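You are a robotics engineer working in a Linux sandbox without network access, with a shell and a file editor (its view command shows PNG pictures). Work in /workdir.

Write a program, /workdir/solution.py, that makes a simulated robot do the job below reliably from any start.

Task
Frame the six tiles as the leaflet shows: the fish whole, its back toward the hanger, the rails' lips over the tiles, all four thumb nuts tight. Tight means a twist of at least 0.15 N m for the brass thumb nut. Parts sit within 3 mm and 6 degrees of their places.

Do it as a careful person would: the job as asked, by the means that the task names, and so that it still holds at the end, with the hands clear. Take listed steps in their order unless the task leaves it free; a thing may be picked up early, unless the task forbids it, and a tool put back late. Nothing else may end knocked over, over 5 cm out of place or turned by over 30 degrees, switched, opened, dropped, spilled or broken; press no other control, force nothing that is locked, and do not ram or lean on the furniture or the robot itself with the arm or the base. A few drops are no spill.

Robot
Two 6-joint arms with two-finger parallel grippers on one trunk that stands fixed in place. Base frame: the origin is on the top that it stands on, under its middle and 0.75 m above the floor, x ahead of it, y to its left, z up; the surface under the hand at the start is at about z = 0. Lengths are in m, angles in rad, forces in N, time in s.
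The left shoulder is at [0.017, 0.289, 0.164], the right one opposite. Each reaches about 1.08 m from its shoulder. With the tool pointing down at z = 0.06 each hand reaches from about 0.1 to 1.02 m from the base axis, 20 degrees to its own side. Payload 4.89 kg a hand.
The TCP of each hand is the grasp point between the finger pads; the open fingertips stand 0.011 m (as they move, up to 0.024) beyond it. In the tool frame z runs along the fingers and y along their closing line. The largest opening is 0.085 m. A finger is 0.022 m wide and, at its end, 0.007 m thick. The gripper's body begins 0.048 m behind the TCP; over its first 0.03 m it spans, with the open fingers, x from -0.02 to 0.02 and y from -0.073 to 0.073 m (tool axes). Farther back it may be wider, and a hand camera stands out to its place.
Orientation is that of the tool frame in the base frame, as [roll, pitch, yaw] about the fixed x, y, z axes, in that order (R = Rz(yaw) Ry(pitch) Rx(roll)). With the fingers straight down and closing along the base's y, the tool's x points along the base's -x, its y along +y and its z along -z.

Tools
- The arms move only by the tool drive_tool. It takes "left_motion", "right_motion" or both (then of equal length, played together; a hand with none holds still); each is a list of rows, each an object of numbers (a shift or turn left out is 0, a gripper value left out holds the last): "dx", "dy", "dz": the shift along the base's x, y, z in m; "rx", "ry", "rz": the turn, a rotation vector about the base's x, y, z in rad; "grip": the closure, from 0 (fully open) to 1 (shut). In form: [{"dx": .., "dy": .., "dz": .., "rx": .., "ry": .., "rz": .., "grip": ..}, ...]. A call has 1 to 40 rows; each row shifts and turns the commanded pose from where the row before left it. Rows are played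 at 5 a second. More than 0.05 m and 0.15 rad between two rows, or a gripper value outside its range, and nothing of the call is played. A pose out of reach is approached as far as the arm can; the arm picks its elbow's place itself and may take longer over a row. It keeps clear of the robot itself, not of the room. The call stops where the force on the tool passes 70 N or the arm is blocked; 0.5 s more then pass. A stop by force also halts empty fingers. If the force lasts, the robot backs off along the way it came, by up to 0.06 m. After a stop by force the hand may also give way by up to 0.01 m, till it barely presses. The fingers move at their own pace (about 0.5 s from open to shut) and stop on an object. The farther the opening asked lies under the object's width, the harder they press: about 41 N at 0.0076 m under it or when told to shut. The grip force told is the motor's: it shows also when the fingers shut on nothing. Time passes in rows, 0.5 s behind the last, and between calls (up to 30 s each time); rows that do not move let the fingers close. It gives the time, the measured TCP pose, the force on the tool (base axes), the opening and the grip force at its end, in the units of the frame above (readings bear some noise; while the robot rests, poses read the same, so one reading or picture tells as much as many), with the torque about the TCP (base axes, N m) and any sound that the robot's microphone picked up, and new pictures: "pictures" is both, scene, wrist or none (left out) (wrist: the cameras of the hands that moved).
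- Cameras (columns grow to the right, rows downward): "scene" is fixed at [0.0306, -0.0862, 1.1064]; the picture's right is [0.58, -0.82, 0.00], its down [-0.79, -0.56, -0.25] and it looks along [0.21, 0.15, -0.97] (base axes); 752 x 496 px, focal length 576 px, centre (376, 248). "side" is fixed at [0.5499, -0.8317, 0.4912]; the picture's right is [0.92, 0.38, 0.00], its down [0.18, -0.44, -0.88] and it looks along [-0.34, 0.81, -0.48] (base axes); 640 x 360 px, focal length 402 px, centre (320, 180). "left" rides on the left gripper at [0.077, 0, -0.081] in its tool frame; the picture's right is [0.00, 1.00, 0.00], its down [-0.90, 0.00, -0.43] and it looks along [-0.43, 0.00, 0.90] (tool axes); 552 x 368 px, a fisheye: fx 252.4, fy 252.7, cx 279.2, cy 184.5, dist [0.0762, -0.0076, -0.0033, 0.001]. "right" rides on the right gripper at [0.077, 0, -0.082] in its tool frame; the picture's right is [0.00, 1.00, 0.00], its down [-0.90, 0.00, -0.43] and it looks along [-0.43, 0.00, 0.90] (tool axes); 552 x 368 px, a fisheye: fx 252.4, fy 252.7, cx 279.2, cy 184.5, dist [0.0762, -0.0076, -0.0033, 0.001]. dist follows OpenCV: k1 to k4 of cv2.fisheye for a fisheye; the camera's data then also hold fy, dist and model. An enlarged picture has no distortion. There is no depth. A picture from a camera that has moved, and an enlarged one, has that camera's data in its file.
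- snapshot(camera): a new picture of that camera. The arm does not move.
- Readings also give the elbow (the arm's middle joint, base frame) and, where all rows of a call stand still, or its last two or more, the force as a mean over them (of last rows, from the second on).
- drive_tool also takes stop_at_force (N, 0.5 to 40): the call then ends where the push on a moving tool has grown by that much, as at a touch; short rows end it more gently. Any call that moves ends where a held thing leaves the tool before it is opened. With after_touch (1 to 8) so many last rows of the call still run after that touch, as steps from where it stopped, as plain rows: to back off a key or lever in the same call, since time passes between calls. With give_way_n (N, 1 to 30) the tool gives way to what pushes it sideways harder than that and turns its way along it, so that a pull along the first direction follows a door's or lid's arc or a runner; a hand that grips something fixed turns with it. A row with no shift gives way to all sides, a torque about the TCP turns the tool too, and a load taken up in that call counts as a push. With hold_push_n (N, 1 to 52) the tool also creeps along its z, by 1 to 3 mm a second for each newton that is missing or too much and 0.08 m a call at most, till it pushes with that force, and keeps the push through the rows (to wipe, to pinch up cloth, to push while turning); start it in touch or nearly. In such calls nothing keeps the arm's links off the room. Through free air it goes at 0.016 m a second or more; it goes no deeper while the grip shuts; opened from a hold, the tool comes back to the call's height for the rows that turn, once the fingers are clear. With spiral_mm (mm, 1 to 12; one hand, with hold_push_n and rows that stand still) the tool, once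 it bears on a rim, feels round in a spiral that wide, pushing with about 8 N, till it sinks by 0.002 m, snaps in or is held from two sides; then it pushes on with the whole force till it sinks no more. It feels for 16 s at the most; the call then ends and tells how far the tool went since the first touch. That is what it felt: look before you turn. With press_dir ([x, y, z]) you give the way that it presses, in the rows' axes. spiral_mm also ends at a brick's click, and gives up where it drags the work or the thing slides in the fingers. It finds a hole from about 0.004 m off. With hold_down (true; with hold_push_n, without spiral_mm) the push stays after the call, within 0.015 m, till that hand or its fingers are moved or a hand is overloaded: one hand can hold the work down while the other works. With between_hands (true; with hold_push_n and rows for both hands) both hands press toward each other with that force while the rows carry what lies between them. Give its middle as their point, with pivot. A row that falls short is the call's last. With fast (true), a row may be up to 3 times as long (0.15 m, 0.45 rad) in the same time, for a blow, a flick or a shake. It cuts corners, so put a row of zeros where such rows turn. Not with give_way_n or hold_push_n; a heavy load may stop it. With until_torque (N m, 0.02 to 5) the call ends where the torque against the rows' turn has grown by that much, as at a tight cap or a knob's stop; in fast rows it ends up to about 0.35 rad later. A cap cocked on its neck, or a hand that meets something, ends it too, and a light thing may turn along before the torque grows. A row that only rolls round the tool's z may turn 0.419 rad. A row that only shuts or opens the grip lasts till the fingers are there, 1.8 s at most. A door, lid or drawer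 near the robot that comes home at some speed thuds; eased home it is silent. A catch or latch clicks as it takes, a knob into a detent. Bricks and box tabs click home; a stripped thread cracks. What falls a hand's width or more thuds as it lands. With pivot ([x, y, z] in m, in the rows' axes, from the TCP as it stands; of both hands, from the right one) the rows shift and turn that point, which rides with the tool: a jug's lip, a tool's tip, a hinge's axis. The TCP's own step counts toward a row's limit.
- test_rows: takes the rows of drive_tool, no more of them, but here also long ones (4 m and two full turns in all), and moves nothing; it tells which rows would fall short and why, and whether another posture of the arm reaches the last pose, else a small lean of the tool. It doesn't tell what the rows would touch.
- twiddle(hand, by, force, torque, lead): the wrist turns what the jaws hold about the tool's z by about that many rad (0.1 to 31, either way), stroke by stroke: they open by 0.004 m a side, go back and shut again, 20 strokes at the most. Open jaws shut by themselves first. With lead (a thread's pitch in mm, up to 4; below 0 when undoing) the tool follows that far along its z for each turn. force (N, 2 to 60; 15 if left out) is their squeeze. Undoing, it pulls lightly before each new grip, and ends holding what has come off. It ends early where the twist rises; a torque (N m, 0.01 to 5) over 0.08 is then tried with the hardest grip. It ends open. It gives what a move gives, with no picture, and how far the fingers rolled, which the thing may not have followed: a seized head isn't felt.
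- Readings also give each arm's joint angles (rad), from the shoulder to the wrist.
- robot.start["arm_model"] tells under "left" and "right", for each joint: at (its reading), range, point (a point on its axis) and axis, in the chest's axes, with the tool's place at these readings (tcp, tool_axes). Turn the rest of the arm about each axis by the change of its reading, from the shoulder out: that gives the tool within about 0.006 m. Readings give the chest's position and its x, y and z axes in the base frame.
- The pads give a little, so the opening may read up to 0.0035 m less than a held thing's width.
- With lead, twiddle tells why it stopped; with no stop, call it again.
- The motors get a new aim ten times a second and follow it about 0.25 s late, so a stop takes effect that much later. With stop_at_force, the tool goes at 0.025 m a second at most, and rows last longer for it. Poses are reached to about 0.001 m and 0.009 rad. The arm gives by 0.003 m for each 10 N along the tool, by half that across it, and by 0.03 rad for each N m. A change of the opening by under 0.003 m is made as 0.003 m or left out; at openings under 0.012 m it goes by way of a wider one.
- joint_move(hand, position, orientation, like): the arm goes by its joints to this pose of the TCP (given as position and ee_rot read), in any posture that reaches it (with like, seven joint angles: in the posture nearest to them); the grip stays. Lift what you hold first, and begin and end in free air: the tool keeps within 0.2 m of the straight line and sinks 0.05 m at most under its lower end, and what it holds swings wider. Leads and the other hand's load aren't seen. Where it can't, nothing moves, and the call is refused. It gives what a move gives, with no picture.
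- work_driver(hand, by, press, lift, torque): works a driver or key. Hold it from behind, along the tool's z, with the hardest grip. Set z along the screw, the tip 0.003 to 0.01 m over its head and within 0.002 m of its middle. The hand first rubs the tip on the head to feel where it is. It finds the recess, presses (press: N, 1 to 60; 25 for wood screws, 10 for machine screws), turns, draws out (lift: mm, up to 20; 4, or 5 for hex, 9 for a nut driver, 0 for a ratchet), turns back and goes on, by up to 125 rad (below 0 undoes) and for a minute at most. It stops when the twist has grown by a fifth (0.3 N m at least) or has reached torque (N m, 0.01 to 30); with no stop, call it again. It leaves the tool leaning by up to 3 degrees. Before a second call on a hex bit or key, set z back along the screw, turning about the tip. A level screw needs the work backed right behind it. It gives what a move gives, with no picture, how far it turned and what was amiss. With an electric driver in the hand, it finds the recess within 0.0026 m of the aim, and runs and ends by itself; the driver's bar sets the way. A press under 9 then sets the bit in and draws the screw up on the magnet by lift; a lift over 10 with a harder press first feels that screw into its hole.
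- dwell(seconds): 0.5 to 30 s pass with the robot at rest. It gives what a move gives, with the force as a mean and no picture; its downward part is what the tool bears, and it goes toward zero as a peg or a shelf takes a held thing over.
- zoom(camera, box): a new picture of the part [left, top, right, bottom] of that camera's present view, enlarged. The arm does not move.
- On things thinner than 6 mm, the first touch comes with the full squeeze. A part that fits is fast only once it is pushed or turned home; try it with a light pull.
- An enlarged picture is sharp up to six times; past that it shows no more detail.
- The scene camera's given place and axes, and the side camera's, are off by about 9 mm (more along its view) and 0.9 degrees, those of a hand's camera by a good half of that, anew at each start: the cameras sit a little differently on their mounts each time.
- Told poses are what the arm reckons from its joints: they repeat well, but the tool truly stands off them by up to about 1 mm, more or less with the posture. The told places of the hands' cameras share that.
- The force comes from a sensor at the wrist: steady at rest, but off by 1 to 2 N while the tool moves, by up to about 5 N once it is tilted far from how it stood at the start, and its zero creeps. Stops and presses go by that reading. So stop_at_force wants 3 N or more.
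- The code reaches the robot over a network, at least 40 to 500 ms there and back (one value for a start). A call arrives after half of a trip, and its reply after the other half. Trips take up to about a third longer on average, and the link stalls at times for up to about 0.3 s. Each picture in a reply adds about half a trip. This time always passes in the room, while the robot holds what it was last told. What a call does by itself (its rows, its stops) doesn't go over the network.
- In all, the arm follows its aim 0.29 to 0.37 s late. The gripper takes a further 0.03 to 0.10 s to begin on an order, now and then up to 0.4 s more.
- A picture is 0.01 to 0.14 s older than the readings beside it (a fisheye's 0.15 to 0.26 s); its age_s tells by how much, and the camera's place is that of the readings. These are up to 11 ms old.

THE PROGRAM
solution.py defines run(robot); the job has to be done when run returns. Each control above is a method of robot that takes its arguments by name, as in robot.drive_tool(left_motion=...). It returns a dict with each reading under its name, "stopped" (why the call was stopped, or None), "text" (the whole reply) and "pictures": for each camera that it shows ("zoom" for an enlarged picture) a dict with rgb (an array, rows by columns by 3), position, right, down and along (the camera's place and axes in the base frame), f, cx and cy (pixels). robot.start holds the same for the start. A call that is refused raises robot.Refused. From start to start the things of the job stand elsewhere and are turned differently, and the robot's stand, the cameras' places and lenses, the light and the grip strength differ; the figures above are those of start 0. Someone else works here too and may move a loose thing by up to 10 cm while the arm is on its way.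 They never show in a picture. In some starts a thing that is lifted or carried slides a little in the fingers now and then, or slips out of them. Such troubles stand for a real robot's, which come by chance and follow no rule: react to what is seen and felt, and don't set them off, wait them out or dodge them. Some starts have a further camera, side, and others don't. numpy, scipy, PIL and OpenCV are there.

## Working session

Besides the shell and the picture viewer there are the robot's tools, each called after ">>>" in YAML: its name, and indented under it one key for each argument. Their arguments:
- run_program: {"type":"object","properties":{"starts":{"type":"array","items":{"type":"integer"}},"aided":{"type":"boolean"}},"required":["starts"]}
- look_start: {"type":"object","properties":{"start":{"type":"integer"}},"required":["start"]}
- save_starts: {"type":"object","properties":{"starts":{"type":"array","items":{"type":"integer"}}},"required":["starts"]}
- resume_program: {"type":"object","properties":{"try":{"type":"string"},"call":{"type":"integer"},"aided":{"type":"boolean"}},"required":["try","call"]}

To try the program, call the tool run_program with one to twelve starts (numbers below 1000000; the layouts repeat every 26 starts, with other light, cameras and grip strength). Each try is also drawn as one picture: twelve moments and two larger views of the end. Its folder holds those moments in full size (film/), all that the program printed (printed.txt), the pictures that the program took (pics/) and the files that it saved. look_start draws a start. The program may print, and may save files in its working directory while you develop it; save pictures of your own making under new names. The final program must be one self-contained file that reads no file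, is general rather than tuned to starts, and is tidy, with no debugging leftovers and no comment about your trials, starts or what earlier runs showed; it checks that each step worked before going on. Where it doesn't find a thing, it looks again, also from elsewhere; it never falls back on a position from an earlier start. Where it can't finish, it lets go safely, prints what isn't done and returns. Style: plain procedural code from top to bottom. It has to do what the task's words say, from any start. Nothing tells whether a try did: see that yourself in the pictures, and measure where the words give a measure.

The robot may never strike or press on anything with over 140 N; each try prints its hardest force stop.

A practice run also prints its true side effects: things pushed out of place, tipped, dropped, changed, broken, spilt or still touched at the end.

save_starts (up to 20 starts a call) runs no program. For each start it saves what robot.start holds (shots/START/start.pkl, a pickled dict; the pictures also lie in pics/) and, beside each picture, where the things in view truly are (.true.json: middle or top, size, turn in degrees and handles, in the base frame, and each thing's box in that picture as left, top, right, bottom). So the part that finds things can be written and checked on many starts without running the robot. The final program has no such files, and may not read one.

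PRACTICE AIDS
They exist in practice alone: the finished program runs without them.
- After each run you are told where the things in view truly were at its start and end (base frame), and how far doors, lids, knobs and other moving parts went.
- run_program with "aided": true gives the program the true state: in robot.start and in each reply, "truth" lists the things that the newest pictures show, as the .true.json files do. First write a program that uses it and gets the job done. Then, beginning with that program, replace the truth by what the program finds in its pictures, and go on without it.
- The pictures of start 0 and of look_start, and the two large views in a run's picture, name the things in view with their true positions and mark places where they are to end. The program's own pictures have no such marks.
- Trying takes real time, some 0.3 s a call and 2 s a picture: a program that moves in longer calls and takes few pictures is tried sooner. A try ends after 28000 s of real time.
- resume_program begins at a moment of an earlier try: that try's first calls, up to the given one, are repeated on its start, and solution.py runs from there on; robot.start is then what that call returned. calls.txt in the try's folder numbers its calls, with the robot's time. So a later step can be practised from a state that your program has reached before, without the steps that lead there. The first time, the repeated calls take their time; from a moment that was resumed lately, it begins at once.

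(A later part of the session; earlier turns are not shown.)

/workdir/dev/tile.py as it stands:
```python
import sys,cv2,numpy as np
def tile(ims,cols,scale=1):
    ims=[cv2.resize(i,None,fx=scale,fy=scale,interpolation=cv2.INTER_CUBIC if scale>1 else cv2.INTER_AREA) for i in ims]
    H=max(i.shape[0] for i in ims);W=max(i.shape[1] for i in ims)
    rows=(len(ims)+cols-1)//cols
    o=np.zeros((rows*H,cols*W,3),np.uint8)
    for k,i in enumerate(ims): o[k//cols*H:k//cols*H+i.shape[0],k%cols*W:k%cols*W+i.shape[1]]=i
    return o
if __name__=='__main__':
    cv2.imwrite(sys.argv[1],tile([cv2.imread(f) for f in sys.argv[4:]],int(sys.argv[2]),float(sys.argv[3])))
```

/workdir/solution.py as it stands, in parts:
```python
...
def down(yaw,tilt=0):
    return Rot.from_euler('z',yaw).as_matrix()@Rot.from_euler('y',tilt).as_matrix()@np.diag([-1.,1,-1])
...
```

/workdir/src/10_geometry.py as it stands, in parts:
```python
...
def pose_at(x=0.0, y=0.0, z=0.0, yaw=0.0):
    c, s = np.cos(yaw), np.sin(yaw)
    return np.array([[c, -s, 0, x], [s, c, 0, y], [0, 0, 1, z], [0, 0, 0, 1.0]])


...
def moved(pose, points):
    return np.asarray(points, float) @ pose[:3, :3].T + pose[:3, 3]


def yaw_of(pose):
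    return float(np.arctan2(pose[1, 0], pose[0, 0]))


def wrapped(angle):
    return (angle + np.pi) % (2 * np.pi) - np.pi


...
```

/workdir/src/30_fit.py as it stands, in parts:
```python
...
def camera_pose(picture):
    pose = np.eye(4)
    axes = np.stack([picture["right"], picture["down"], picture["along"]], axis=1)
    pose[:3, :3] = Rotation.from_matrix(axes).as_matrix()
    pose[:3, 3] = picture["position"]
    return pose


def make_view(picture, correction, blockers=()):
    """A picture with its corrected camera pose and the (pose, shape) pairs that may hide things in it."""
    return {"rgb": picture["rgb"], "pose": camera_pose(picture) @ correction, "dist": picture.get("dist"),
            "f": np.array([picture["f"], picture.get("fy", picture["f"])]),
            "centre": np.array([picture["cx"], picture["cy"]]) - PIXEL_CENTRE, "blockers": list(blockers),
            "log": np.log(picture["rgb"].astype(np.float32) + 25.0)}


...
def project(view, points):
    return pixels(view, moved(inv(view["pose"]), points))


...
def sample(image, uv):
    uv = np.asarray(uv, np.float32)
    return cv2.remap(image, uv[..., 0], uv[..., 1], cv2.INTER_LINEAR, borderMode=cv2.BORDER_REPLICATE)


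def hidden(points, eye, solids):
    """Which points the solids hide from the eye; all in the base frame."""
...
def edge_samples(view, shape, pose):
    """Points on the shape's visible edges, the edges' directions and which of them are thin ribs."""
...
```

View /workdir/tmp/a.png

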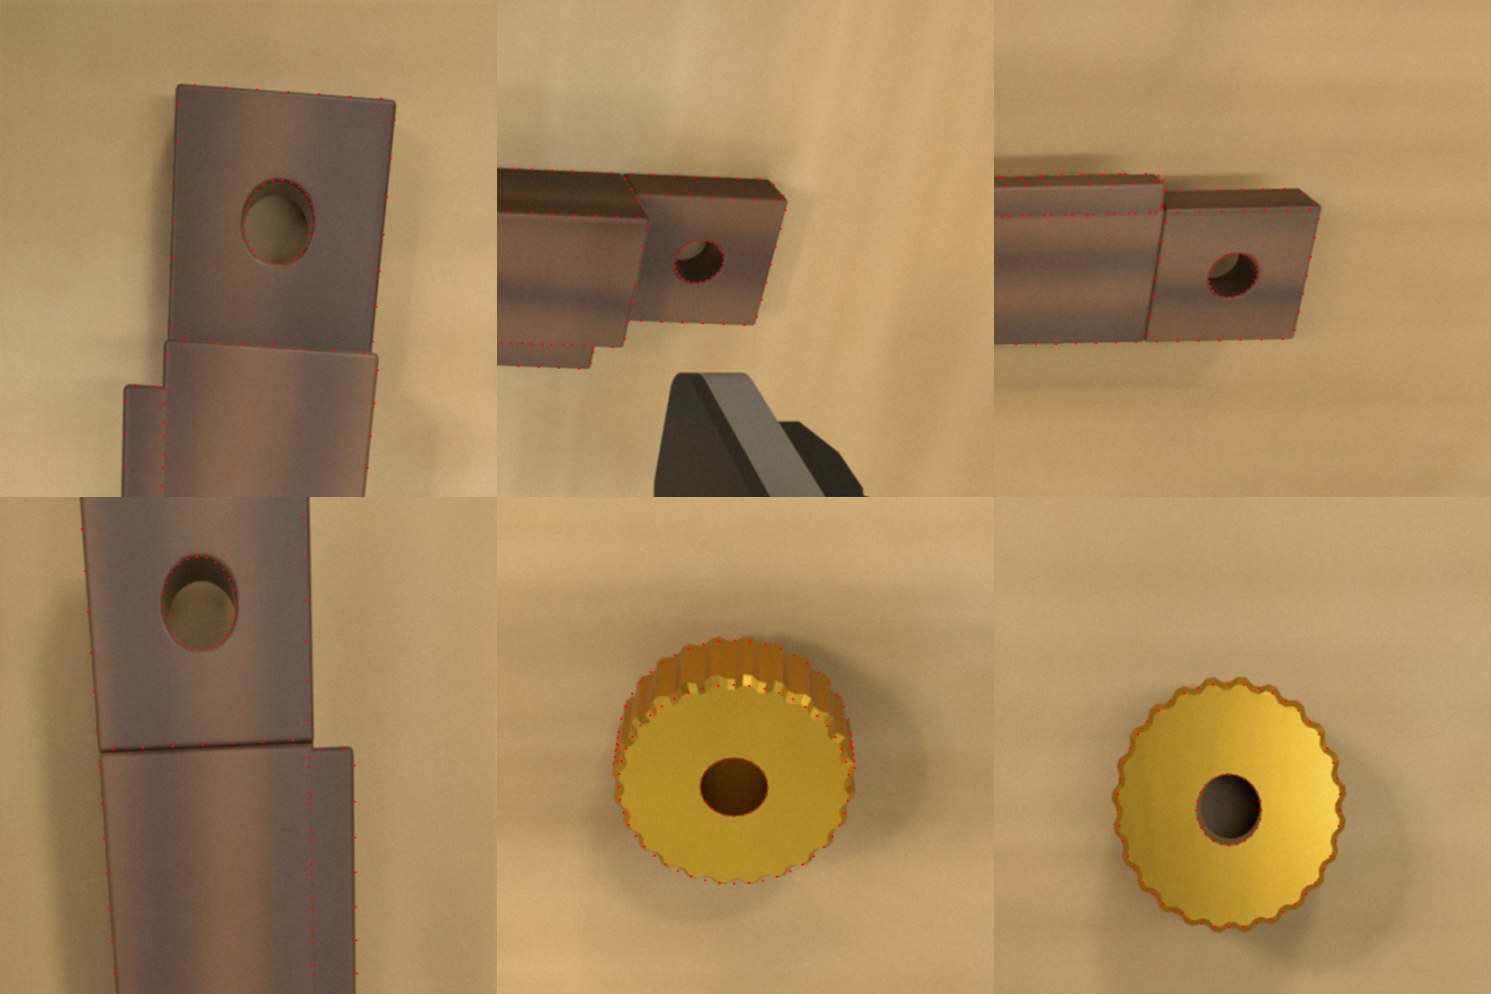

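```bash
cd /workdir; cat > src/20_shapes.py <<'E'

# ---------------------------------------------------------------- shapes
# A shape has its origin under its middle. Lines, ribs and rings are its edges; boxes and posts are its solids.

def shape_of(outline, boxes=(), posts=(), rings=(), lines=(), ribs=()):
    """A shape from measures in mm. The edges of its boxes count among its lines."""
    lines = [np.array(line, float) for line in lines]
    for low, high in boxes:
        corners = [np.where(pick, high, low) for pick in np.ndindex(2, 2, 2)]
        lines += [np.array([corners[i], corners[i | bit]]) for i in range(8) for bit in (1, 2, 4) if not i & bit]
    return {"outline": np.array(outline) * MM, "boxes": [np.array(box) * MM for box in boxes],
            "posts": [np.array(post) * MM for post in posts], "lines": [line * MM for line in lines],
            "rings": [(*np.array(ring[:4]) * MM, ring[4]) for ring in rings],
            "ribs": [np.array(rib) * MM for rib in ribs]}


def rail_shape(hole, lip, lap_bottom, lap_top):
    """A rail along x, its lip toward +y, with a half lap and a hole at either end."""
    end, body = hole + 10.8, hole - 11.4
    return shape_of([(-end, -11, 0), (end, 15, 15)],
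                    boxes=[[(-body, -10.8, 0), (body, 10.8, 15)], [(-lip, 10.8, 11), (lip, 15, 15)],
                           [(body, -10.8, lap_bottom), (end, 10.8, lap_top)],
                           [(-end, -10.8, lap_bottom), (-body, 10.8, lap_top)]],
                    rings=[(side * hole, 0, lap_top, 3.6, 24) for side in (-1, 1)])


def board_shape():
    corners = [(97.8, 72.4, 14), (-97.8, 72.4, 14), (-97.8, -72.4, 14), (97.8, -72.4, 14)]
    studs = [(x / MM, y / MM) for x, y in STUDS]
    return shape_of([(-98, -72.5, 0), (98, 72.5, 37)],
                    lines=[(corners[i - 1], corners[i]) for i in range(4)],
                    ribs=[[(-70, 0, 16.2), (70, 0, 16.2)]] + [[(x, -45, 16.2), (x, 45, 16.2)] for x in (-25.5, 25.5)],
                    posts=[(x, y, 2.85, 14, 35.5) for x, y in studs],
                    rings=[(x, y, 37.1, 1.9, 10) for x, y in studs])


def fingertip_drop(gap):
    """How far the fingertips stand under the TCP at this opening."""
    return float(np.interp(gap / MM, [0, 24.5, 34.3, 48.5, 64.3, 85], [23.8, 23.6, 22.8, 21.1, 17.8, 11])) * MM


def gripper_shape(gap):
    """What of a gripper may hide things, in the hand's frame: z up, y along the closing line, the camera at -x."""
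    half, tip = gap / MM / 2, -fingertip_drop(gap) / MM
    finger = [[(-11.7, half - 0.7, tip - 0.7), (11.7, half + 8.5, tip + 38)],
              [(-10, half, tip + 12), (10, half + 17, tip + 38)],
              [(-20, 7, tip + 36), (20, half + 45, 60)]]
    other = [[(low[0], -high[1], low[2]), (high[0], -low[1], high[2])] for low, high in finger]
    return shape_of([(-20, -73, tip), (20, 73, 140)], boxes=finger + other + [[(-30, -45, 46), (30, 45, 140)]])


def outline_corners(shape, pose, margin=0.0):
    low, high = shape["outline"] + [[-margin, -margin, 0], [margin, margin, 0]]
    return moved(pose, [np.where(pick, high, low) for pick in np.ndindex(2, 2, 2)])


SHAPES = {
    "board": board_shape(),
    "tile": shape_of([(-24, -24, 0), (24, 24, 10)], boxes=[[(-23.9, -23.9, 0), (23.9, 23.9, 10)]]),
    "short rail": rail_shape(61.6, 45.8, 0, 7.5),
    "long rail": rail_shape(87.1, 75.1, 7.5, 15),
    "nut": shape_of([(-12, -12, 0), (12, 12, 14)], posts=[(0, 0, 11.9, 6, 13.5)],
                    rings=[(0, 0, 14, 3.28, 28), (0, 0, 14, 11.3, 44), (0, 0, 6, 11.9, 44)]),
}
E
cat > src/00_head.py <<'E'
"""Frames six picture tiles on their backboard: tiles, short rails, long rails, then the thumb nuts."""

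import cv2
import numpy as np
from numpy.linalg import inv
from scipy.ndimage import gaussian_filter1d
from scipy.spatial.transform import Rotation

MM = 0.001
HANDS = ("left", "right")
STUDS = [(x * 87.1 * MM, y * 61.6 * MM) for x, y in ((1, 1), (-1, -1), (1, -1), (-1, 1))]
BOARD_TOP = 14 * MM
PIXEL_CENTRE = 0.5
FISHEYE_RIM = 1.1
EDGE_NOISE = 0.5
FULL_GAP = 85.2 * MM
AIM_STEP = np.array([MM, MM, MM, np.radians(0.5)])
TOOL_TO_HAND = np.diag([-1.0, 1.0, -1.0])

cell = {}
E
cat > src/40_motion.py <<'E'

# ---------------------------------------------------------------- moving
# A hand's spot is (x, y, z, yaw): its TCP with the fingers straight down. At yaw 0 its camera is on the -x side.

def call(name, **arguments):
    reply = getattr(cell["robot"], name)(**arguments)
    if "left_position" in reply:
        cell["reading"] = reply
    return reply


def hand_pose(hand):
    pose = np.eye(4)
    pose[:3, :3] = Rotation.from_euler("xyz", cell["reading"][hand + "_ee_rot"]).as_matrix() @ TOOL_TO_HAND
    pose[:3, 3] = cell["reading"][hand + "_position"]
    return pose


def spot_of(hand):
    """The hand's spot, with the yaw counted as the wrist is wound."""
    joints = cell["reading"][hand + "_joint angles"]
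    wound = (joints[0] - joints[6]) * (1 if hand == "right" else -1)
    pose = hand_pose(hand)
    return np.array([*pose[:3, 3], wound + wrapped(yaw_of(pose) - wound)])


def gap_of(hand):
    return cell["reading"][hand + "_finger_gap"]


def closure(gap):
    return float(np.clip(1 - gap / FULL_GAP, 0, 1))


def on_grid(step):
    """The arm's aim moves in whole steps, so a move made of whole steps ends nearest to where it should."""
    return np.round(np.asarray(step) / AIM_STEP) * AIM_STEP


def row_of(step):
    return dict(zip(("dx", "dy", "dz", "rz"), map(float, step)))


def rows_along(start, spots, pace=0.045):
    rows, here = [], np.array(start, float)
    for spot in spots:
        step = on_grid(spot - here)
        length = np.linalg.norm(step[:3])
        count = int(np.ceil(max(length / pace, abs(step[3]) / (0.14 if length else 0.4))))
        rows += [row_of(step / count) for _ in range(count)]
        here += step
    return rows


def play(hand, rows, **options):
    """Plays any number of rows. Gives the reason if they were stopped."""
    for first in range(0, len(rows), 40):
        reply = call("drive_tool", **{hand + "_motion": rows[first:first + 40]}, **options)
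        if reply["stopped"]:
            return reply["stopped"]
    return None


def move(hand, *spots, gap=None, pace=0.045, **options):
    rows = rows_along(spot_of(hand), spots, pace) or [{}]
    if gap is not None:
        rows[0]["grip"] = closure(gap)
    return play(hand, rows, **options)


def shifted(hand, dx=0.0, dy=0.0, dz=0.0, turn=0.0):
    return spot_of(hand) + [dx, dy, dz, turn]


def set_gap(hand, gap):
    play(hand, [{"grip": closure(gap)}])


def settle(hand, spot):
    """Brings the hand upright and as near to the spot as its steps allow."""
    for _ in range(3):
        miss = spot - spot_of(hand)
        lean = np.cross(hand_pose(hand)[:3, 2], [0, 0, 1])[:2]
        if (np.abs(miss) < 0.65 * AIM_STEP).all() and (np.abs(lean) < 0.75 * AIM_STEP[3]).all():
            return
        rows = rows_along(spot_of(hand), [spot], 0.01) or [{}]
        rx, ry = np.clip(np.round(lean / AIM_STEP[3]), -8, 8) * AIM_STEP[3]
        if play(hand, rows + [{"rx": float(rx), "ry": float(ry)}]):
            return


# ---------------------------------------------------------------- looking

def framing(camera, points):
    """The box around these points in the camera's present picture."""
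    lens = dict(cell["lens"][camera])
    if camera in HANDS:
        lens["pose"] = hand_pose(camera) @ cell["mount"][camera]
    lens["pose"] = lens["pose"] @ cell["correction"][camera]
    uv = project(lens, points)
    size = np.array(lens["rgb"].shape[1::-1])
    low = np.clip(uv.min(axis=0) - 4, 0, size - 30)
    high = np.clip(uv.max(axis=0) + 4, low + 30, size)
    return [int(n) for n in (*low, *high)]


def view_from(camera, picture):
    if camera not in HANDS:
        return make_view(picture, cell["correction"][camera])
    hand = camera_pose(picture) @ inv(cell["mount"][camera])
    view = make_view(picture, cell["correction"][camera], [(hand, gripper_shape(gap_of(camera)))])
    view["hand"] = hand
    return view


def look(camera, points=None):
    """A new view: enlarged on these points, or else the whole picture."""
    if points is None:
        return view_from(camera, call("snapshot", camera=camera)["pictures"][camera])
    return view_from(camera, call("zoom", camera=camera, box=framing(camera, points))["pictures"]["zoom"])


def begin(robot):
    cell.clear()
    cell.update(robot=robot, reading=robot.start, lens={}, mount={}, correction={}, parts=[], board=None)
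    for camera, picture in robot.start["pictures"].items():
        cell["lens"][camera] = make_view(picture, np.eye(4))
        cell["correction"][camera] = np.eye(4)
    for hand in HANDS:
        cell["mount"][hand] = inv(hand_pose(hand)) @ cell["lens"][hand]["pose"]
E
cat > dev/build.sh <<'E'
#!/bin/bash
# usage: build.sh [extra files...]
cd /workdir; (for f in src/*.py "$@"; do cat $f; echo; done) | python3 -c "
import sys,re
t=sys.stdin.read()
t=re.sub(r'\n+(# -{20,})',r'\n\n\n\1',t).rstrip()+'\n'
open('solution.py','w').write(t)"
python3 -m py_compile solution.py
E
chmod +x dev/build.sh
cat > tmp/x1.py <<'E'
import pickle,re
def run(robot):
    begin(robot); A=np.array; D={}
    move('left',A([.35,.45,.33,0])); move('right',A([.35,-.3,.25,0]))
    move('right',A([.33,-.04,.055,0])); settle('right',A([.33,-.04,.055,0]))
    B=pose_at(.2999,-.0163,0,np.radians(-87.6))
    D['rib1']=look('right',moved(B,[[15,-52,14],[35,-30,14]]*np.array(MM)))
    D['rib2']=look('right',moved(B,[[15,-10,14],[35,10,14]]*np.array(MM)))
    D['rib3']=look('right',moved(B,[[55,-10,14],[80,10,14]]*np.array(MM)))
    D['g1']=look('right'); set_gap('right',.048); D['g2']=look('right'); set_gap('right',.026); D['g3']=look('right')
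    move('right',A([.36,-.36,.08,0]))
    for i,(yaw,g) in enumerate(((22,.06),(112,.06),(112,.035))):
        move('right',A([.36,-.36,.06,np.radians(yaw)]),gap=g)
        D['s%d'%i]=look('side',A([[.36,-.36,.02],[.36,-.36,.21]])); D['s%d'%i]['hand']=hand_pose('right')
    move('right',A([.25,-.05,.12,0]),A([.17,0,.20,2.6]),gap=.085); D['p1']=look('right')
    move('right',A([.08,-.14,.12,1.6])); D['p2']=look('right')
    move('right',A([.25,-.05,.12,0]),gap=.06)
    for yaw in (0,1.57,3.14):
      for z in (.03,.06,.1,.16,.25):
        out=[]
        for d in ((1,0),(.7,-.7),(0,-1)):
            s=spot_of('right'); a=A([d[0]*.22,d[1]*.22,z,yaw]); b=A([0,0,z,yaw])
            t=robot.test_rows(right_motion=[row_of(a-s),row_of(b-a)])['text']
            m=re.search(r'row (\d): (.*?); short by ([\d.]+)',t); out.append((m.group(1),m.group(2)[-14:],m.group(3)) if m else t)
        print(yaw,z,out)
    for z in (.03,.1):
      for yaw in (0,1.57):
        out=[]
        for an in (-30,0,30,60,90,110):
            d=A([np.cos(np.radians(an)),np.sin(np.radians(an))])
            s=spot_of('right'); a=A([*(A([.06,-.42])+d*.33),z,yaw]); b=A([.06,-.42,z,yaw]); m0=A([.3,-.3,z,yaw])
            t=robot.test_rows(right_motion=[row_of(m0-s),row_of(a-m0),row_of(b-a)])['text']
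            m=re.search(r'row (\d): (.*?); short by ([\d.]+)',t); out.append((m.group(1),m.group(2)[-10:],m.group(3)) if m else t)
        print('base',yaw,z,out)
    pickle.dump(D,open('D.pkl','wb'))
E
dev/build.sh tmp/x1.py
```

```text
(no output)
```

>>> run_program:
  starts: [17]

```text
start 17: the program ran to its end; ended at 38 s after 95 calls; force stops 0; side effects: none; picture: runs/007_start17/film.png
truly, at the start (base frame, m): picture backboard middle [0.312, -0.015, 0.019], turned -88.0 degrees; blue picture tile middle [0.342, 0.17, 0.005], turned -92.0 degrees; pink picture tile middle [0.126, 0.069, 0.005], turned -173.0 degrees; yellow picture tile middle [0.146, 0.169, 0.005], turned 41.0 degrees; green picture tile middle [0.446, 0.327, 0.005], turned -80.0 degrees; purple picture tile middle [0.34, 0.32, 0.005], turned -154.0 degrees; orange picture tile middle [0.048, 0.163, 0.005], turned -34.0 degrees; short frame rail middle [0.115, -0.094, 0.008], turned -23.0 degrees; long frame rail middle [0.474, 0.119, 0.008], turned -88.0 degrees; short frame rail middle [0.257, -0.259, 0.008], turned 177.0 degrees; long frame rail middle [0.432, -0.193, 0.008], turned 92.0 degrees; brass thumb nut middle [0.333, -0.182, 0.007], turned -151.0 degrees; brass thumb nut middle [0.118, -0.27, 0.007], turned 179.0 degrees; brass thumb nut middle [0.469, -0.448, 0.007], turned 45.0 degrees; brass thumb nut middle [0.48, -0.208, 0.007], turned -73.0 degrees; tile picture leaflet middle [0.611, -0.149, 0.133], turned -91.0 degrees
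truly, at the end (base frame, m): picture backboard middle [0.312, -0.015, 0.019], turned -88.0 degrees; blue picture tile middle [0.342, 0.17, 0.005], turned -92.0 degrees; pink picture tile middle [0.126, 0.069, 0.005], turned -173.0 degrees; yellow picture tile middle [0.146, 0.169, 0.005], turned 41.0 degrees; green picture tile middle [0.446, 0.327, 0.005], turned -80.0 degrees; purple picture tile middle [0.34, 0.32, 0.005], turned -154.0 degrees; orange picture tile middle [0.048, 0.163, 0.005], turned -34.0 degrees; short frame rail middle [0.115, -0.094, 0.008], turned -23.0 degrees; long frame rail middle [0.474, 0.119, 0.008], turned -88.0 degrees; short frame rail middle [0.257, -0.259, 0.008], turned 177.0 degrees; long frame rail middle [0.432, -0.193, 0.008], turned 92.0 degrees; brass thumb nut middle [0.333, -0.182, 0.007], turned -151.0 degrees; brass thumb nut middle [0.118, -0.27, 0.007], turned 179.0 degrees; brass thumb nut middle [0.469, -0.448, 0.007], turned 45.0 degrees; brass thumb nut middle [0.48, -0.208, 0.007], turned -73.0 degrees; tile picture leaflet middle [0.611, -0.149, 0.133], turned -91.0 degrees
0 0.03 [('2', "e robot's body", '0.107'), ('2', "e robot's body", '0.084'), ('1', "e robot's body", '0.059')]
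0 0.06 [('2', "e robot's body", '0.1'), ('2', "e robot's body", '0.086'), ('1', "e robot's body", '0.014')]
0 0.1 [('2', "e robot's body", '0.091'), ('2', "e robot's body", '0.063'), ('2', "e robot's body", '0.087')]
0 0.16 [('2', "e robot's body", '0.077'), ('2', "e robot's body", '0.046'), ('2', "e robot's body", '0.08')]
0 0.25 [('2', "e robot's body", '0.055'), ('2', "e robot's body", '0.045'), ('2', "e robot's body", '0.032')]
1.57 0.03 [('2', "e robot's body", '0.099'), ('2', "e robot's body", '0.086'), ('1', "e robot's body", '0.059')]
1.57 0.06 [('2', "e robot's body", '0.095'), ('2', "e robot's body", '0.086'), ('1', "e robot's body", '0.043')]
1.57 0.1 [('2', "e robot's body", '0.077'), ('2', "e robot's body", '0.063'), ('1', "e robot's body", '0.017')]
1.57 0.16 [('2', "e robot's body", '0.059'), ('2', "e robot's body", '0.048'), ('2', "e robot's body", '0.06')]
1.57 0.25 [('2', "e robot's body", '0.038'), ('2', "e robot's body", '0.041'), ('2', "e robot's body", '0.034')]
3.14 0.03 [('2', "e robot's body", '0.07'), ('2', "e robot's body", '0.084'), ('1', "e robot's body", '0.058')]
3.14 0.06 [('2', "e robot's body", '0.063'), ('2', "e robot's body", '0.086'), ('1', "e robot's body", '0.012')]
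3.14 0.1 [('2', "e robot's body", '0.054'), ('2', "e robot's body", '0.063'), ('2', "e robot's body", '0.088')]
3.14 0.16 [('2', "e robot's body", '0.038'), ('2', "e robot's body", '0.045'), ('2', "e robot's body", '0.08')]
3.14 0.25 [('2', "e robot's body", '0.018'), ('2', "e robot's body", '0.024'), ('2', "e robot's body", '0.037')]
base 0 0.03 [('3', "bot's body", '0.248'), ('3', "bot's body", '0.247'), ('3', "bot's body", '0.248'), ('3', "bot's body", '0.248'), ('3', "bot's body", '0.249'), ('2', "bot's body", '0.361')]
base 1.57 0.03 [('3', "bot's body", '0.248'), ('3', "bot's body", '0.247'), ('3', "bot's body", '0.248'), ('3', "bot's body", '0.248'), ('3', "bot's body", '0.247'), ('2', "bot's body", '0.361')]
base 0 0.1 [('3', "bot's body", '0.206'), ('3', "bot's body", '0.2'), ('3', "bot's body", '0.221'), ('3', "bot's body", '0.217'), ('3', "bot's body", '0.193'), ('3', "bot's body", '0.206')]
base 1.57 0.1 [('3', "bot's body", '0.196'), ('3', "bot's body", '0.2'), ('3', "bot's body", '0.206'), ('3', "bot's body", '0.206'), ('3', "bot's body", '0.193'), ('3', "bot's body", '0.217')]
```

```bash
cd /workdir; cat > dev/head.py <<'E'
import glob,pickle,sys
for f in sorted(glob.glob('/workdir/src/*.py')): exec(compile(open(f).read(),f,'exec'))
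sys.path.insert(0,'/workdir/dev')
from tile import tile as montage
def ortho(view,pose,z,x0,x1,y0,y1,res):
    xs=np.arange(x0,x1,res)+res/2; ys=np.arange(y1,y0,-res)-res/2
    X,Y=np.meshgrid(xs,ys); P=np.stack([X,Y,0*X+z],-1)
    return sample(view['rgb'],project(view,moved(pose,P)))
def overlay(view,shape,pose,k=1,img=None,col=(255,0,0)):
    im=cv2.resize(view['rgb'],None,fx=k,fy=k,interpolation=cv2.INTER_CUBIC) if img is None else img
    p,d,r=edge_samples(view,shape,pose)
    for u in project(view,moved(pose,p)): cv2.circle(im,tuple(int(a) for a in np.round(((u+.5)*k-.5)*16)),10,col,-1,cv2.LINE_AA,4)
    return im
def save(name,ims,cols=3,k=1): cv2.imwrite('/workdir/tmp/'+name+'.png',montage(ims,cols,k)[...,::-1])
E
cat > tmp/v.py <<'E'
exec(open('dev/head.py').read())
D=pickle.load(open('runs/007_start17/D.pkl','rb'))
C,B=pickle.load(open('tmp/CB3.pkl','rb'))
ims=[D[k]['rgb'] for k in('rib1','rib2','rib3')]
print(D['rib1']['f'],D['rib1']['pose'][:3,3])
for k in('g2','g3'):
    v=D[k]; v['pose']=v['pose']@C
    X,Y=np.meshgrid(np.arange(.15,.7,.002),np.arange(-.3,.3,.002)); P=np.stack([X,Y,0*X],-1).reshape(-1,3)
    h=hidden(P,v['pose'][:3,3],v['blockers']); im=v['rgb'].copy()
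    for u in project(v,P[h]).astype(int):
        if 0<=u[0]<552 and 0<=u[1]<368: im[u[1],u[0],0]=200
    ims.append(im)
ims.append(D['p1']['rgb'])
save('a',ims,3,.8)
ims=[]
for k in('s0','s1','s2'):
    v=D[k]; H=v['hand']; ax=np.array([np.cos(np.radians(22)),np.sin(np.radians(22)),0])
    U,Z=np.meshgrid(np.arange(-.12,.12,.0005),np.arange(.17,-.04,-.0005)); P=H[:3,3]+U[...,None]*ax+Z[...,None]*[0,0,1]
    im=sample(v['rgb'],project(v,P)); im[::40,::4]=(255,0,0); im[::4,::40]=(255,0,0); ims.append(im)
save('b',ims,3,1)
E
python3 tmp/v.py
```

```text
[2059.2 2059.2] [ 0.2538 -0.0407  0.1372]
```

View /workdir/tmp/a.png

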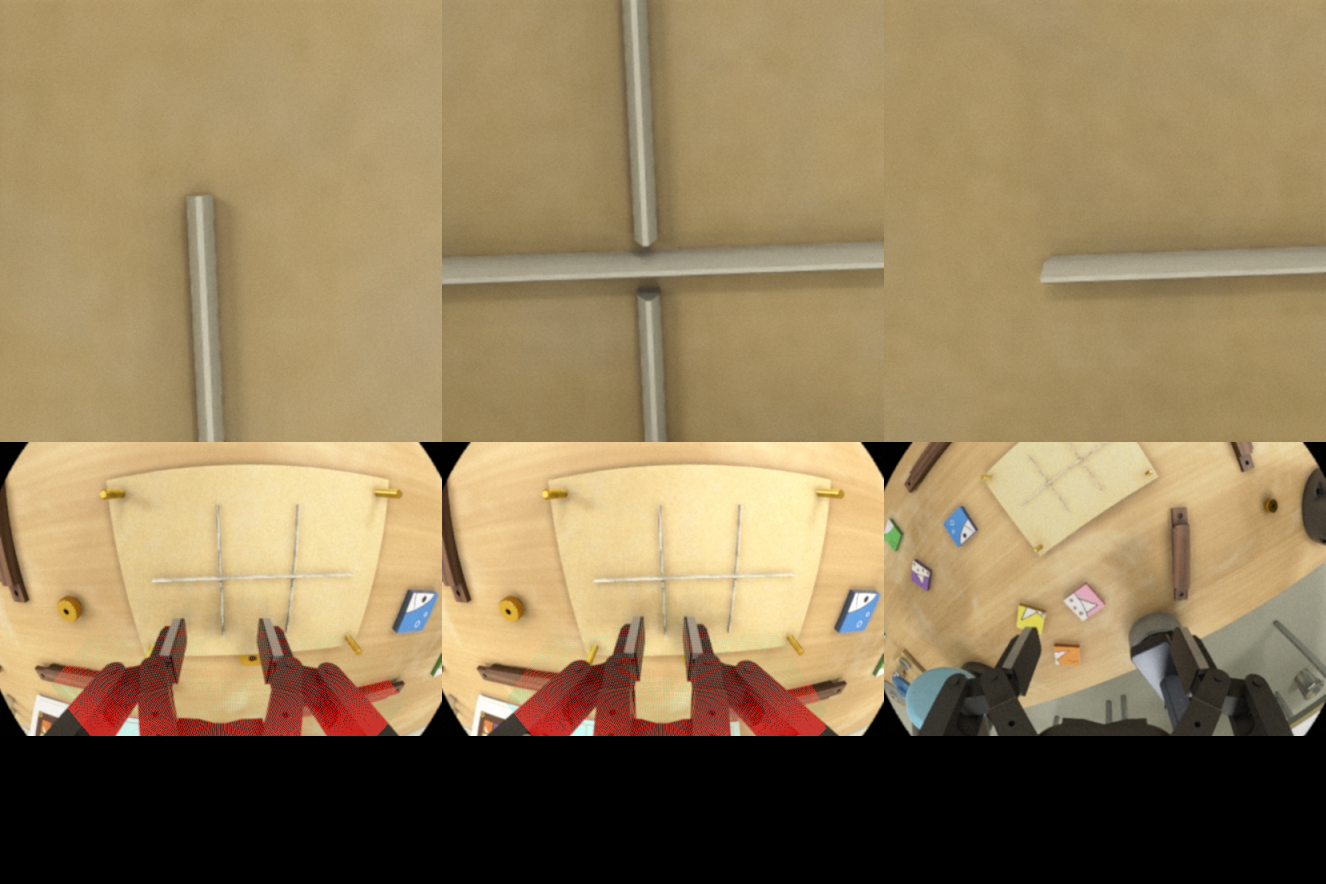

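View /workdir/tmp/b.png

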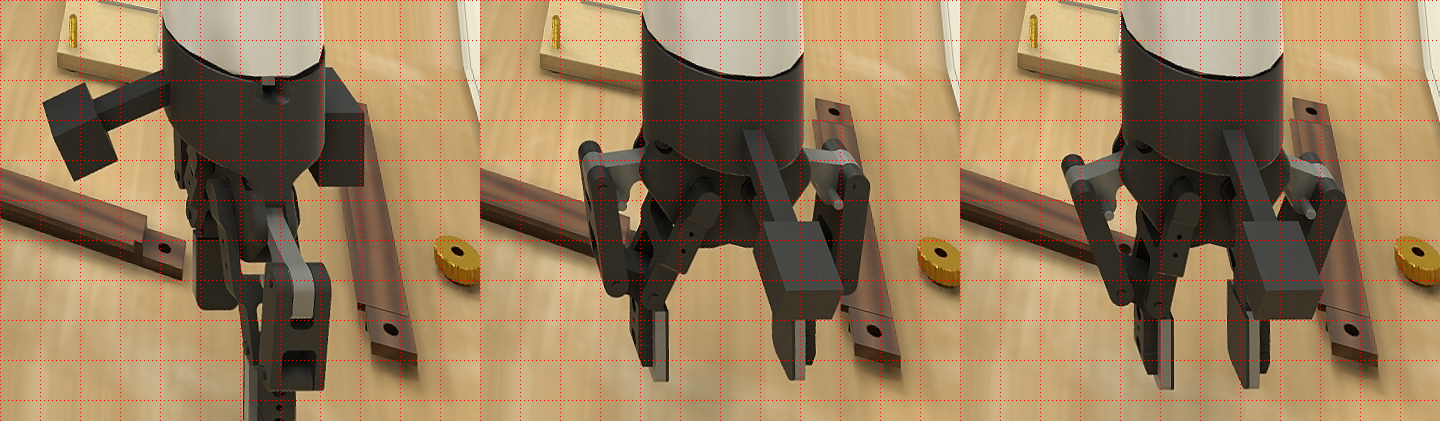

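```bash
cd /workdir; cat > tmp/lay.py <<'E'
import json,glob,numpy as np
def pts(t):
    c=np.array(t['centre'][:2]);a=np.radians(t['yaw']);R=np.array([[np.cos(a),-np.sin(a)],[np.sin(a),np.cos(a)]]);sx,sy=t['size'][0]/2,t['size'][1]/2
    if 'nut' in t['name']: u=np.linspace(0,6.3,30); return c+.012*np.c_[np.cos(u),np.sin(u)]
    u=np.linspace(-1,1,40); return np.vstack([np.c_[u*sx,0*u+sy],np.c_[u*sx,0*u-sy],np.c_[0*u+sx,u*sy],np.c_[0*u-sx,u*sy]])@R.T+c
def dist(a,b): return np.linalg.norm(pts(a)[:,None]-pts(b)[None],axis=2).min()
for i in range(26):
    T={}
    for f in glob.glob(f'shots/{i}/pics/*.true.json'):
        for t in json.load(open(f))['things']: T[(t['name'],tuple(t['centre']))]=t
    T=list(T.values()); P=[t for t in T if any(k in t['name'] for k in('picture tile','rail','thumb nut','backboard'))]
    O=[t for t in T if t not in P and 'leaflet' not in t['name']]; L=[t for t in T if 'picture leaflet' in t['name']]
    g=min((dist(a,b),a['name'][:5],b['name'][:5]) for k,a in enumerate(P) for b in P[:k])
    o=min([(dist(a,b),a['name'][:5],b['name'],b['centre'],b['size']) for a in P for b in O] or [(9,)])
    l=min([(dist(a,b),a['name'][:5]) for a in P for b in L] or [(9,)])
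    db=min(min(np.hypot(a['centre'][0]-.06,a['centre'][1]-s*.42) for s in(1,-1)) for a in P); dp=min(np.hypot(*a['centre'][:2]) for a in P)
    print(i,len(P),'gap %.3f'%g[0],g[1:],'easel %.3f'%l[0],l[1:],'base %.3f pole %.3f'%(db,dp),'other %.3f'%o[0],o[1:])
E
python3 tmp/lay.py
```

```text
0 15 gap 0.018 ('brass', 'short') easel 0.020 ('long ',) base 0.124 pole 0.104 other 9.000 ()
1 15 gap 0.024 ('purpl', 'blue ') easel 0.031 ('brass',) base 0.190 pole 0.209 other 9.000 ()
2 15 gap 0.028 ('brass', 'pictu') easel 0.014 ('long ',) base 0.160 pole 0.231 other 9.000 ()
3 15 gap 0.021 ('purpl', 'pictu') easel 0.023 ('long ',) base 0.169 pole 0.230 other 9.000 ()
4 15 gap 0.021 ('long ', 'pictu') easel 9.000 () base 0.141 pole 0.104 other 0.248 ('brass', 'unfired bud vase', [0.53, -0.46, 0.038], [0.034, 0.033, 0.075])
5 15 gap 0.020 ('short', 'short') easel 0.051 ('blue ',) base 0.138 pole 0.082 other 9.000 ()
6 15 gap 0.025 ('brass', 'short') easel 0.052 ('brass',) base 0.191 pole 0.119 other 9.000 ()
7 15 gap 0.023 ('long ', 'yello') easel 0.041 ('blue ',) base 0.136 pole 0.190 other 9.000 ()
8 15 gap 0.019 ('orang', 'pink ') easel 0.021 ('short',) base 0.169 pole 0.209 other 9.000 ()
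9 15 gap 0.023 ('long ', 'pictu') easel 0.019 ('blue ',) base 0.163 pole 0.147 other 9.000 ()
10 15 gap 0.020 ('long ', 'long ') easel 0.041 ('long ',) base 0.133 pole 0.261 other 9.000 ()
11 15 gap 0.021 ('purpl', 'yello') easel 0.043 ('pink ',) base 0.110 pole 0.137 other 9.000 ()
12 15 gap 0.018 ('yello', 'pictu') easel 0.034 ('long ',) base 0.147 pole 0.105 other 9.000 ()
13 15 gap 0.032 ('brass', 'long ') easel 9.000 () base 0.153 pole 0.102 other 0.181 ('long ', 'unfired bud vase', [0.64, -0.51, 0.038], [0.034, 0.033, 0.075])
14 15 gap 0.033 ('orang', 'pictu') easel 0.024 ('long ',) base 0.164 pole 0.100 other 9.000 ()
15 15 gap 0.025 ('long ', 'pictu') easel 0.029 ('short',) base 0.170 pole 0.114 other 9.000 ()
16 15 gap 0.016 ('short', 'pictu') easel 0.026 ('long ',) base 0.120 pole 0.111 other 9.000 ()
17 15 gap 0.017 ('long ', 'pictu') easel 0.022 ('brass',) base 0.161 pole 0.144 other 9.000 ()
18 15 gap 0.022 ('yello', 'pictu') easel 0.021 ('long ',) base 0.138 pole 0.142 other 9.000 ()
19 15 gap 0.021 ('long ', 'pink ') easel 0.032 ('long ',) base 0.168 pole 0.092 other 9.000 ()
20 15 gap 0.021 ('long ', 'pictu') easel 0.021 ('blue ',) base 0.152 pole 0.161 other 9.000 ()
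21 15 gap 0.020 ('purpl', 'yello') easel 0.022 ('green',) base 0.218 pole 0.178 other 9.000 ()
22 15 gap 0.025 ('orang', 'pictu') easel 0.019 ('brass',) base 0.225 pole 0.116 other 9.000 ()
23 15 gap 0.017 ('long ', 'blue ') easel 0.024 ('long ',) base 0.120 pole 0.189 other 9.000 ()
24 15 gap 0.016 ('short', 'pictu') easel 0.033 ('long ',) base 0.182 pole 0.247 other 9.000 ()
25 15 gap 0.022 ('long ', 'short') easel 0.033 ('long ',) base 0.198 pole 0.132 other 9.000 ()
```

```bash
cd /workdir; cat > src/50_plan.py <<'E'

# ---------------------------------------------------------------- keeping clear
# Arms, pole and loads are stood in for by balls: rows of (x, y, z, radius).

def other(hand):
    return HANDS[1 - HANDS.index(hand)]


def chain(a, b, radius, count):
    """Balls along the line from a to b, which may hold many lines."""
    centres = a[..., None, :] + np.linspace(0, 1, count)[:, None] * (b - a)[..., None, :]
    return np.concatenate([centres, np.full((*centres.shape[:-1], 1), radius)], axis=-1)


def polar_of(hand, spots):
    """Spots as (the arm's heading, distance from its base, z, wrist angle)."""
    offset = spots[..., :2] - ARM_BASE[hand]
    distance = np.maximum(np.linalg.norm(offset, axis=-1), WRIST_ASIDE + MM)
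    heading = wrapped(np.arctan2(offset[..., 1], offset[..., 0]) - INWARD[hand] * np.arcsin(WRIST_ASIDE / distance))
    return np.stack([heading, distance, spots[..., 2], spots[..., 3] - heading], axis=-1)


def spots_from_polar(hand, polar):
    heading, distance, z, wrist = np.moveaxis(np.asarray(polar, float), -1, 0)
    bearing = heading + INWARD[hand] * np.arcsin(WRIST_ASIDE / distance)
    x, y = ARM_BASE[hand]
    return np.stack([x + distance * np.cos(bearing), y + distance * np.sin(bearing), z, wrist + heading], axis=-1)


def within_reach(hand, spots):
    heading, distance, z, wrist = polar_of(hand, spots).T
    nearest = np.interp(z, [0.03, 0.1, 0.2], [0.253, 0.228, 0.22])
    return bool(((abs(heading) < 2.9) & (abs(wrist) < WRIST_RANGE) & (distance > nearest) & (distance < 0.87)).all())


def arm_balls(hand, spots):
    """For each spot the balls of the arm's trunk end (base to elbow) and of its wrist end."""
    heading, distance, z, _ = polar_of(hand, spots).T
    ahead = np.stack([np.cos(heading), np.sin(heading), 0 * z], axis=1)
    aside = INWARD[hand] * np.stack([-np.sin(heading), np.cos(heading), 0 * z], axis=1)
    up = np.array([0, 0, 1.0])
    out, rise = np.sqrt(distance ** 2 - WRIST_ASIDE ** 2) - 0.1, z + 0.242 - 0.164
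    span = np.hypot(out, rise)
    lean = np.arctan2(out, rise) - np.arccos(np.clip((0.425 ** 2 + span ** 2 - 0.392 ** 2) / (0.85 * span), -1, 1))
    hub = np.array([*ARM_BASE[hand], 0.164]) + 0 * ahead
    elbow = hub + 0.425 * (np.sin(lean)[:, None] * ahead + np.cos(lean)[:, None] * up)
    wrist = hub + out[:, None] * ahead + rise[:, None] * up
    trunk_end = [chain(hub - 0.15 * up, hub - 0.13 * up, 0.074, 2), chain(hub - 0.09 * up, hub + 0.015 * up, 0.062, 4),
                 chain(hub + 0.05 * aside, hub + 0.155 * aside, 0.063, 4),
                 chain(hub + 0.138 * aside, elbow + 0.138 * aside, 0.055, 11),
                 chain(elbow + 0.01 * aside, elbow + 0.15 * aside, 0.06, 4)]
    wrist_end = [chain(elbow + 0.007 * aside, wrist + 0.007 * aside, 0.043, 12),
                 chain(wrist - 0.015 * aside, wrist + 0.134 * aside, 0.043, 5),
                 chain(wrist + 0.134 * aside - 0.025 * ahead, wrist + 0.134 * aside + 0.1 * ahead, 0.043, 5)]
    return np.concatenate(trunk_end, axis=1), np.concatenate(wrist_end, axis=1)


def hand_balls(spots, gap, load=None):
    """For each spot the balls of the gripper, its camera and the load: a shape and its pose in the hand."""
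    half, tip = gap / MM / 2, -fingertip_drop(gap) / MM
    balls = [(0, 0, z, 42) for z in (90, 120, 150, 180, 210, 240, 270)]
    balls += [(-80, 0, 97, 22), (-84, 0, 117, 22), (-55, 0, 120, 14), (49, 0, 85, 19), (49, 0, 115, 19)]
    for side in (-1, 1):
        balls += [(0, side * (half + 3), tip + 9, 12), (0, side * (half + 9), tip + 30, 15),
                  (0, side * (half * 0.8 + 22), 28, 18), (0, side * (half * 0.3 + 42), 60, 21)]
    balls = np.array(balls, float) * MM
    if load is not None:
        low, high = load[0]["outline"]
        radius = (high[1] - low[1]) / 2
        inset = np.array([radius, radius, (high[2] - low[2]) / 2])
        line = chain(low + inset, high - inset, 1.15 * radius, 1 + int((high[0] - low[0]) / 0.022))
        balls = np.vstack([balls, np.c_[moved(load[1], line[:, :3]), line[:, 3]]])
    cos, sin = np.cos(spots[:, 3:]), np.sin(spots[:, 3:])
    x, y, z, radius = balls.T
    return np.stack([spots[:, :1] + cos * x - sin * y, spots[:, 1:2] + sin * x + cos * y, spots[:, 2:3] + z,
                     radius + 0 * cos], axis=-1)


def whole_arm(hand, spot):
    return np.concatenate([*arm_balls(hand, spot[None]), hand_balls(spot[None], FULL_GAP)], axis=1)[0]


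def between(balls, others):
    """The least gap between two sets of balls."""
    balls = balls.reshape(-1, 4)
    return float((cdist(balls[:, :3], others[:, :3]) - balls[:, 3:] - others[:, 3]).min())


def from_leaflet(balls):
    """The least gap to the leaflet's stand, a wedge under the sloping sheet, and to the wall behind it."""
    balls = balls.reshape(-1, 4)
    x, y, z = moved(inv(cell["leaflet"]), balls[:, :3]).T
    width, depth, height = LEAFLET
    beyond = np.stack([np.abs(x) - width / 2, (z * depth - y * height) / np.hypot(depth, height)])
    beyond[1] = np.maximum(beyond[1], z - height)
    wedge = np.linalg.norm(np.maximum(beyond, 0), axis=0) + np.minimum(beyond.max(axis=0), 0)
    wall = cell["leaflet"][0, 3] + depth - balls[:, 0]
    return float((np.minimum(wedge, wall) - balls[:, 3]).min())


def clearance(hand, spots, gap, load=None, idle=None):
    """How far the arm keeps from the room, the robot itself and the idle arm at its spot; below 0 if it can't."""
    spots = np.atleast_2d(spots)
    if not within_reach(hand, spots):
        return -1.0
    trunk_end, wrist_end = arm_balls(hand, spots)
    gripper = hand_balls(spots, gap, load)
    arm = np.concatenate([trunk_end, wrist_end, gripper], axis=1)
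    own = np.linalg.norm(gripper[:, :, None, :3] - trunk_end[:, None, :, :3], axis=-1)
    gaps = [(own - gripper[:, :, None, 3] - trunk_end[:, None, :, 3]).min(), between(arm, POLE), from_leaflet(arm),
            between(arm, whole_arm(other(hand), idle) if idle is not None else arm_post(other(hand)))]
    return float(min(gaps))


def arm_post(hand):
    """The balls of an arm that stay where they are however it turns."""
    return arm_balls(hand, np.array([[0.4, 0, 0.2, 0]]))[0][0, :6]


def leg(hand, start, end, swung):
    """Closely spaced spots from start to end, in a straight line or swung round the arm's base."""
    a, b = (polar_of(hand, start), polar_of(hand, end)) if swung else (start, end)
    length = np.linalg.norm((b - a)[:3] * ([max(a[1], b[1]), 1, 1] if swung else 1))
    count = int(np.ceil(max(length / 0.04, abs(end[3] - start[3]) / 0.13, 1)))
    line = a + np.linspace(0, 1, count + 1)[1:, None] * (b - a)
    return spots_from_polar(hand, line) if swung else line


def find_path(hand, start, goal, gap, load=None, idle=None):
    """Spots that lead from start to goal with room to spare, or None."""
    room = min(clearance(hand, start, gap, load, idle), clearance(hand, goal, gap, load, idle))
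    if room < 0:
        return None
    generator = np.random.default_rng(0)
    routes = [[goal], [goal]]
    for _ in range(150):
        shares = np.sort(generator.uniform(-0.2, 1.2, generator.integers(1, 3)))
        vias = []
        for share in shares:
            via = start + np.clip(share, 0, 1) * (goal - start)
            via[:2] += generator.normal(0, 0.09, 2)
            via[2] += generator.choice([0, 0, 0.04, 0.12] if load is None else [0, 0, 0, 0.04])
            via[3] = start[3] + np.clip(share + generator.normal(0, 0.5), 0, 1) * (goal[3] - start[3])
            vias.append(via)
        routes.append(vias + [goal])
    routes.sort(key=lambda route: np.linalg.norm(np.diff([start, *route], axis=0) * [1, 1, 3, 0.2], axis=1).sum())
    for need in (min(0.02, 0.8 * room), min(0.006, 0.5 * room)):
        for number, route in enumerate(routes):
            path = np.vstack([leg(hand, a, b, number % 2) for a, b in zip([start, *route], route)])
            if clearance(hand, path[::3], gap, load, idle) >= need and clearance(hand, path, gap, load, idle) >= need:
                return path
    return None


def robot_agrees(hand, spots):
    """Whether the robot itself finds all these spots, one after the other, in reach."""
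    keep = np.unique(np.linspace(0, len(spots) - 1, min(len(spots), 38)).round().astype(int))
    steps = np.diff([spot_of(hand), *np.asarray(spots)[keep]], axis=0)
    return "fall short" not in call("test_rows", **{hand + "_motion": [row_of(step) for step in steps]})["text"]


def travel(hand, goal, load=None, gap=None):
    """Takes the hand to the goal by a clear path, and tells whether it got there."""
    start = spot_of(hand)
    lifted = np.array([*start[:2], max(start[2], min(goal[2], TRAVEL_HEIGHT)), start[3]])
    path = find_path(hand, lifted, goal, max(gap or 0, gap_of(hand)), load, spot_of(other(hand)))
    if path is None:
        return False
    move(hand, lifted, *path, gap=gap)
    return bool(np.abs((spot_of(hand) - goal) * [1, 1, 1, 0.2]).max() < 0.006)


def parking_spots(hand):
    """Spots where an idle arm may wait, turned outward by these angles, the handiest first."""
    return [spots_from_polar(hand, [-INWARD[hand] * np.radians(angle), distance, PARKING_HEIGHT, 0])
            for angle, distance in ((65, 0.36), (100, 0.36), (30, 0.33), (130, 0.33), (160, 0.3), (-160, 0.27))]


def make_room(hand, spots, gap, load=None):
    """Parks the other arm where it leaves this one room at all these spots, and tells whether that worked."""
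    idle = other(hand)
    enough = min(0.04, clearance(hand, spots, gap, load) - 0.002)
    places = [spot_of(idle)] + parking_spots(idle)
    rooms = [min(clearance(hand, spots, gap, load, place), enough) for place in places]
    for number in np.argsort(-np.round(rooms, 3), kind="stable"):
        if rooms[number] < 0.002:
            break
        if number == 0 and np.allclose(spot_of(idle), places[0], atol=0.01):
            return True
        if travel(idle, places[number]):
            return True
        if travel(hand, parking_spots(hand)[0]) and travel(idle, places[number]):
            return True
    return False


def windings(hand, pose):
    """The spots for this pose of the hand, one for each way the wrist can be wound."""
    spots = [np.array([*pose[:3, 3], yaw_of(pose) + turns * 2 * np.pi]) for turns in (-1, 0, 1)]
    return [spot for spot in spots if within_reach(hand, spot[None])]


def at_height(spot, z):
    return np.array([spot[0], spot[1], z, spot[3]])
E
python3 - <<'E'
import re
t=open('/workdir/src/00_head.py').read()
t=t.replace("from scipy.spatial.transform","from scipy.spatial.distance import cdist\nfrom scipy.spatial.transform")
t=t.replace("cell = {}","""ARM_BASE = {"left": np.array([0.06, 0.42]), "right": np.array([0.06, -0.42])}
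INWARD = {"left": -1, "right": 1}
WRIST_ASIDE = 0.134
WRIST_RANGE = 2.9
POLE = np.array([(0, 0, z, 0.043) for z in (0.0, 0.03, 0.06, 0.085)]
                + [(0.015 - 0.24 * z, 0, z, 0.025) for z in np.arange(0.11, 0.8, 0.025)])
LEAFLET = (0.42, 0.193, 0.265)
TRAVEL_HEIGHT = 0.085
PARKING_HEIGHT = 0.33
TILE_PITCH = 51 * MM
TILE_PLACES = {"pink": (0, 1), "blue": (-1, 1), "yellow": (1, 1), "purple": (0, -1), "green": (-1, -1), "orange": (1, -1)}

cell = {}""")
open('/workdir/src/00_head.py','w').write(t)
E
cat > tmp/v.py <<'E'
exec(open('dev/head.py').read())
D=pickle.load(open('runs/007_start17/D.pkl','rb'))
C,B=pickle.load(open('tmp/CB3.pkl','rb'))
def balls(v,bs,im,col):
    for b in bs:
        u=project(v,b[None,:3])[0]; r=b[3]*v['f'][0]/np.linalg.norm(b[:3]-v['pose'][:3,3])
        cv2.circle(im,tuple(int(a) for a in u),int(r),col,1,cv2.LINE_AA)
ims=[]
v=D['p2']; v['pose']=v['pose']@C; im=v['rgb'].copy(); balls(v,POLE[:10],im,(255,0,0)); ims.append(im)
S=pickle.load(open('shots/0/start.pkl','rb'))
class R: start=S
begin(R)
for c in ('side','scene'):
    v=cell['lens'][c]; im=v['rgb'].copy(); balls(v,POLE,im,(255,0,0))
    for h in HANDS: balls(v,whole_arm(h,spot_of(h)),im,(0,255,0))
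    L=pose_at(.628-.0965,.006,0,-np.pi/2); q=project(v,moved(L,[[-.21,0,0],[.21,0,0],[.21,.193,.265],[-.21,.193,.265]]))
    cv2.polylines(im,[q.astype(np.int32)],True,(0,0,255)); ims.append(im)
v=D['s0']; im=v['rgb'].copy(); H=v['hand']; balls(v,hand_balls(np.array([[*H[:3,3],yaw_of(H)]]),.06)[0],im,(255,0,0)); ims.append(im)
save('a',ims,2,1)
E
python3 tmp/v.py
```

```text
(no output)
```

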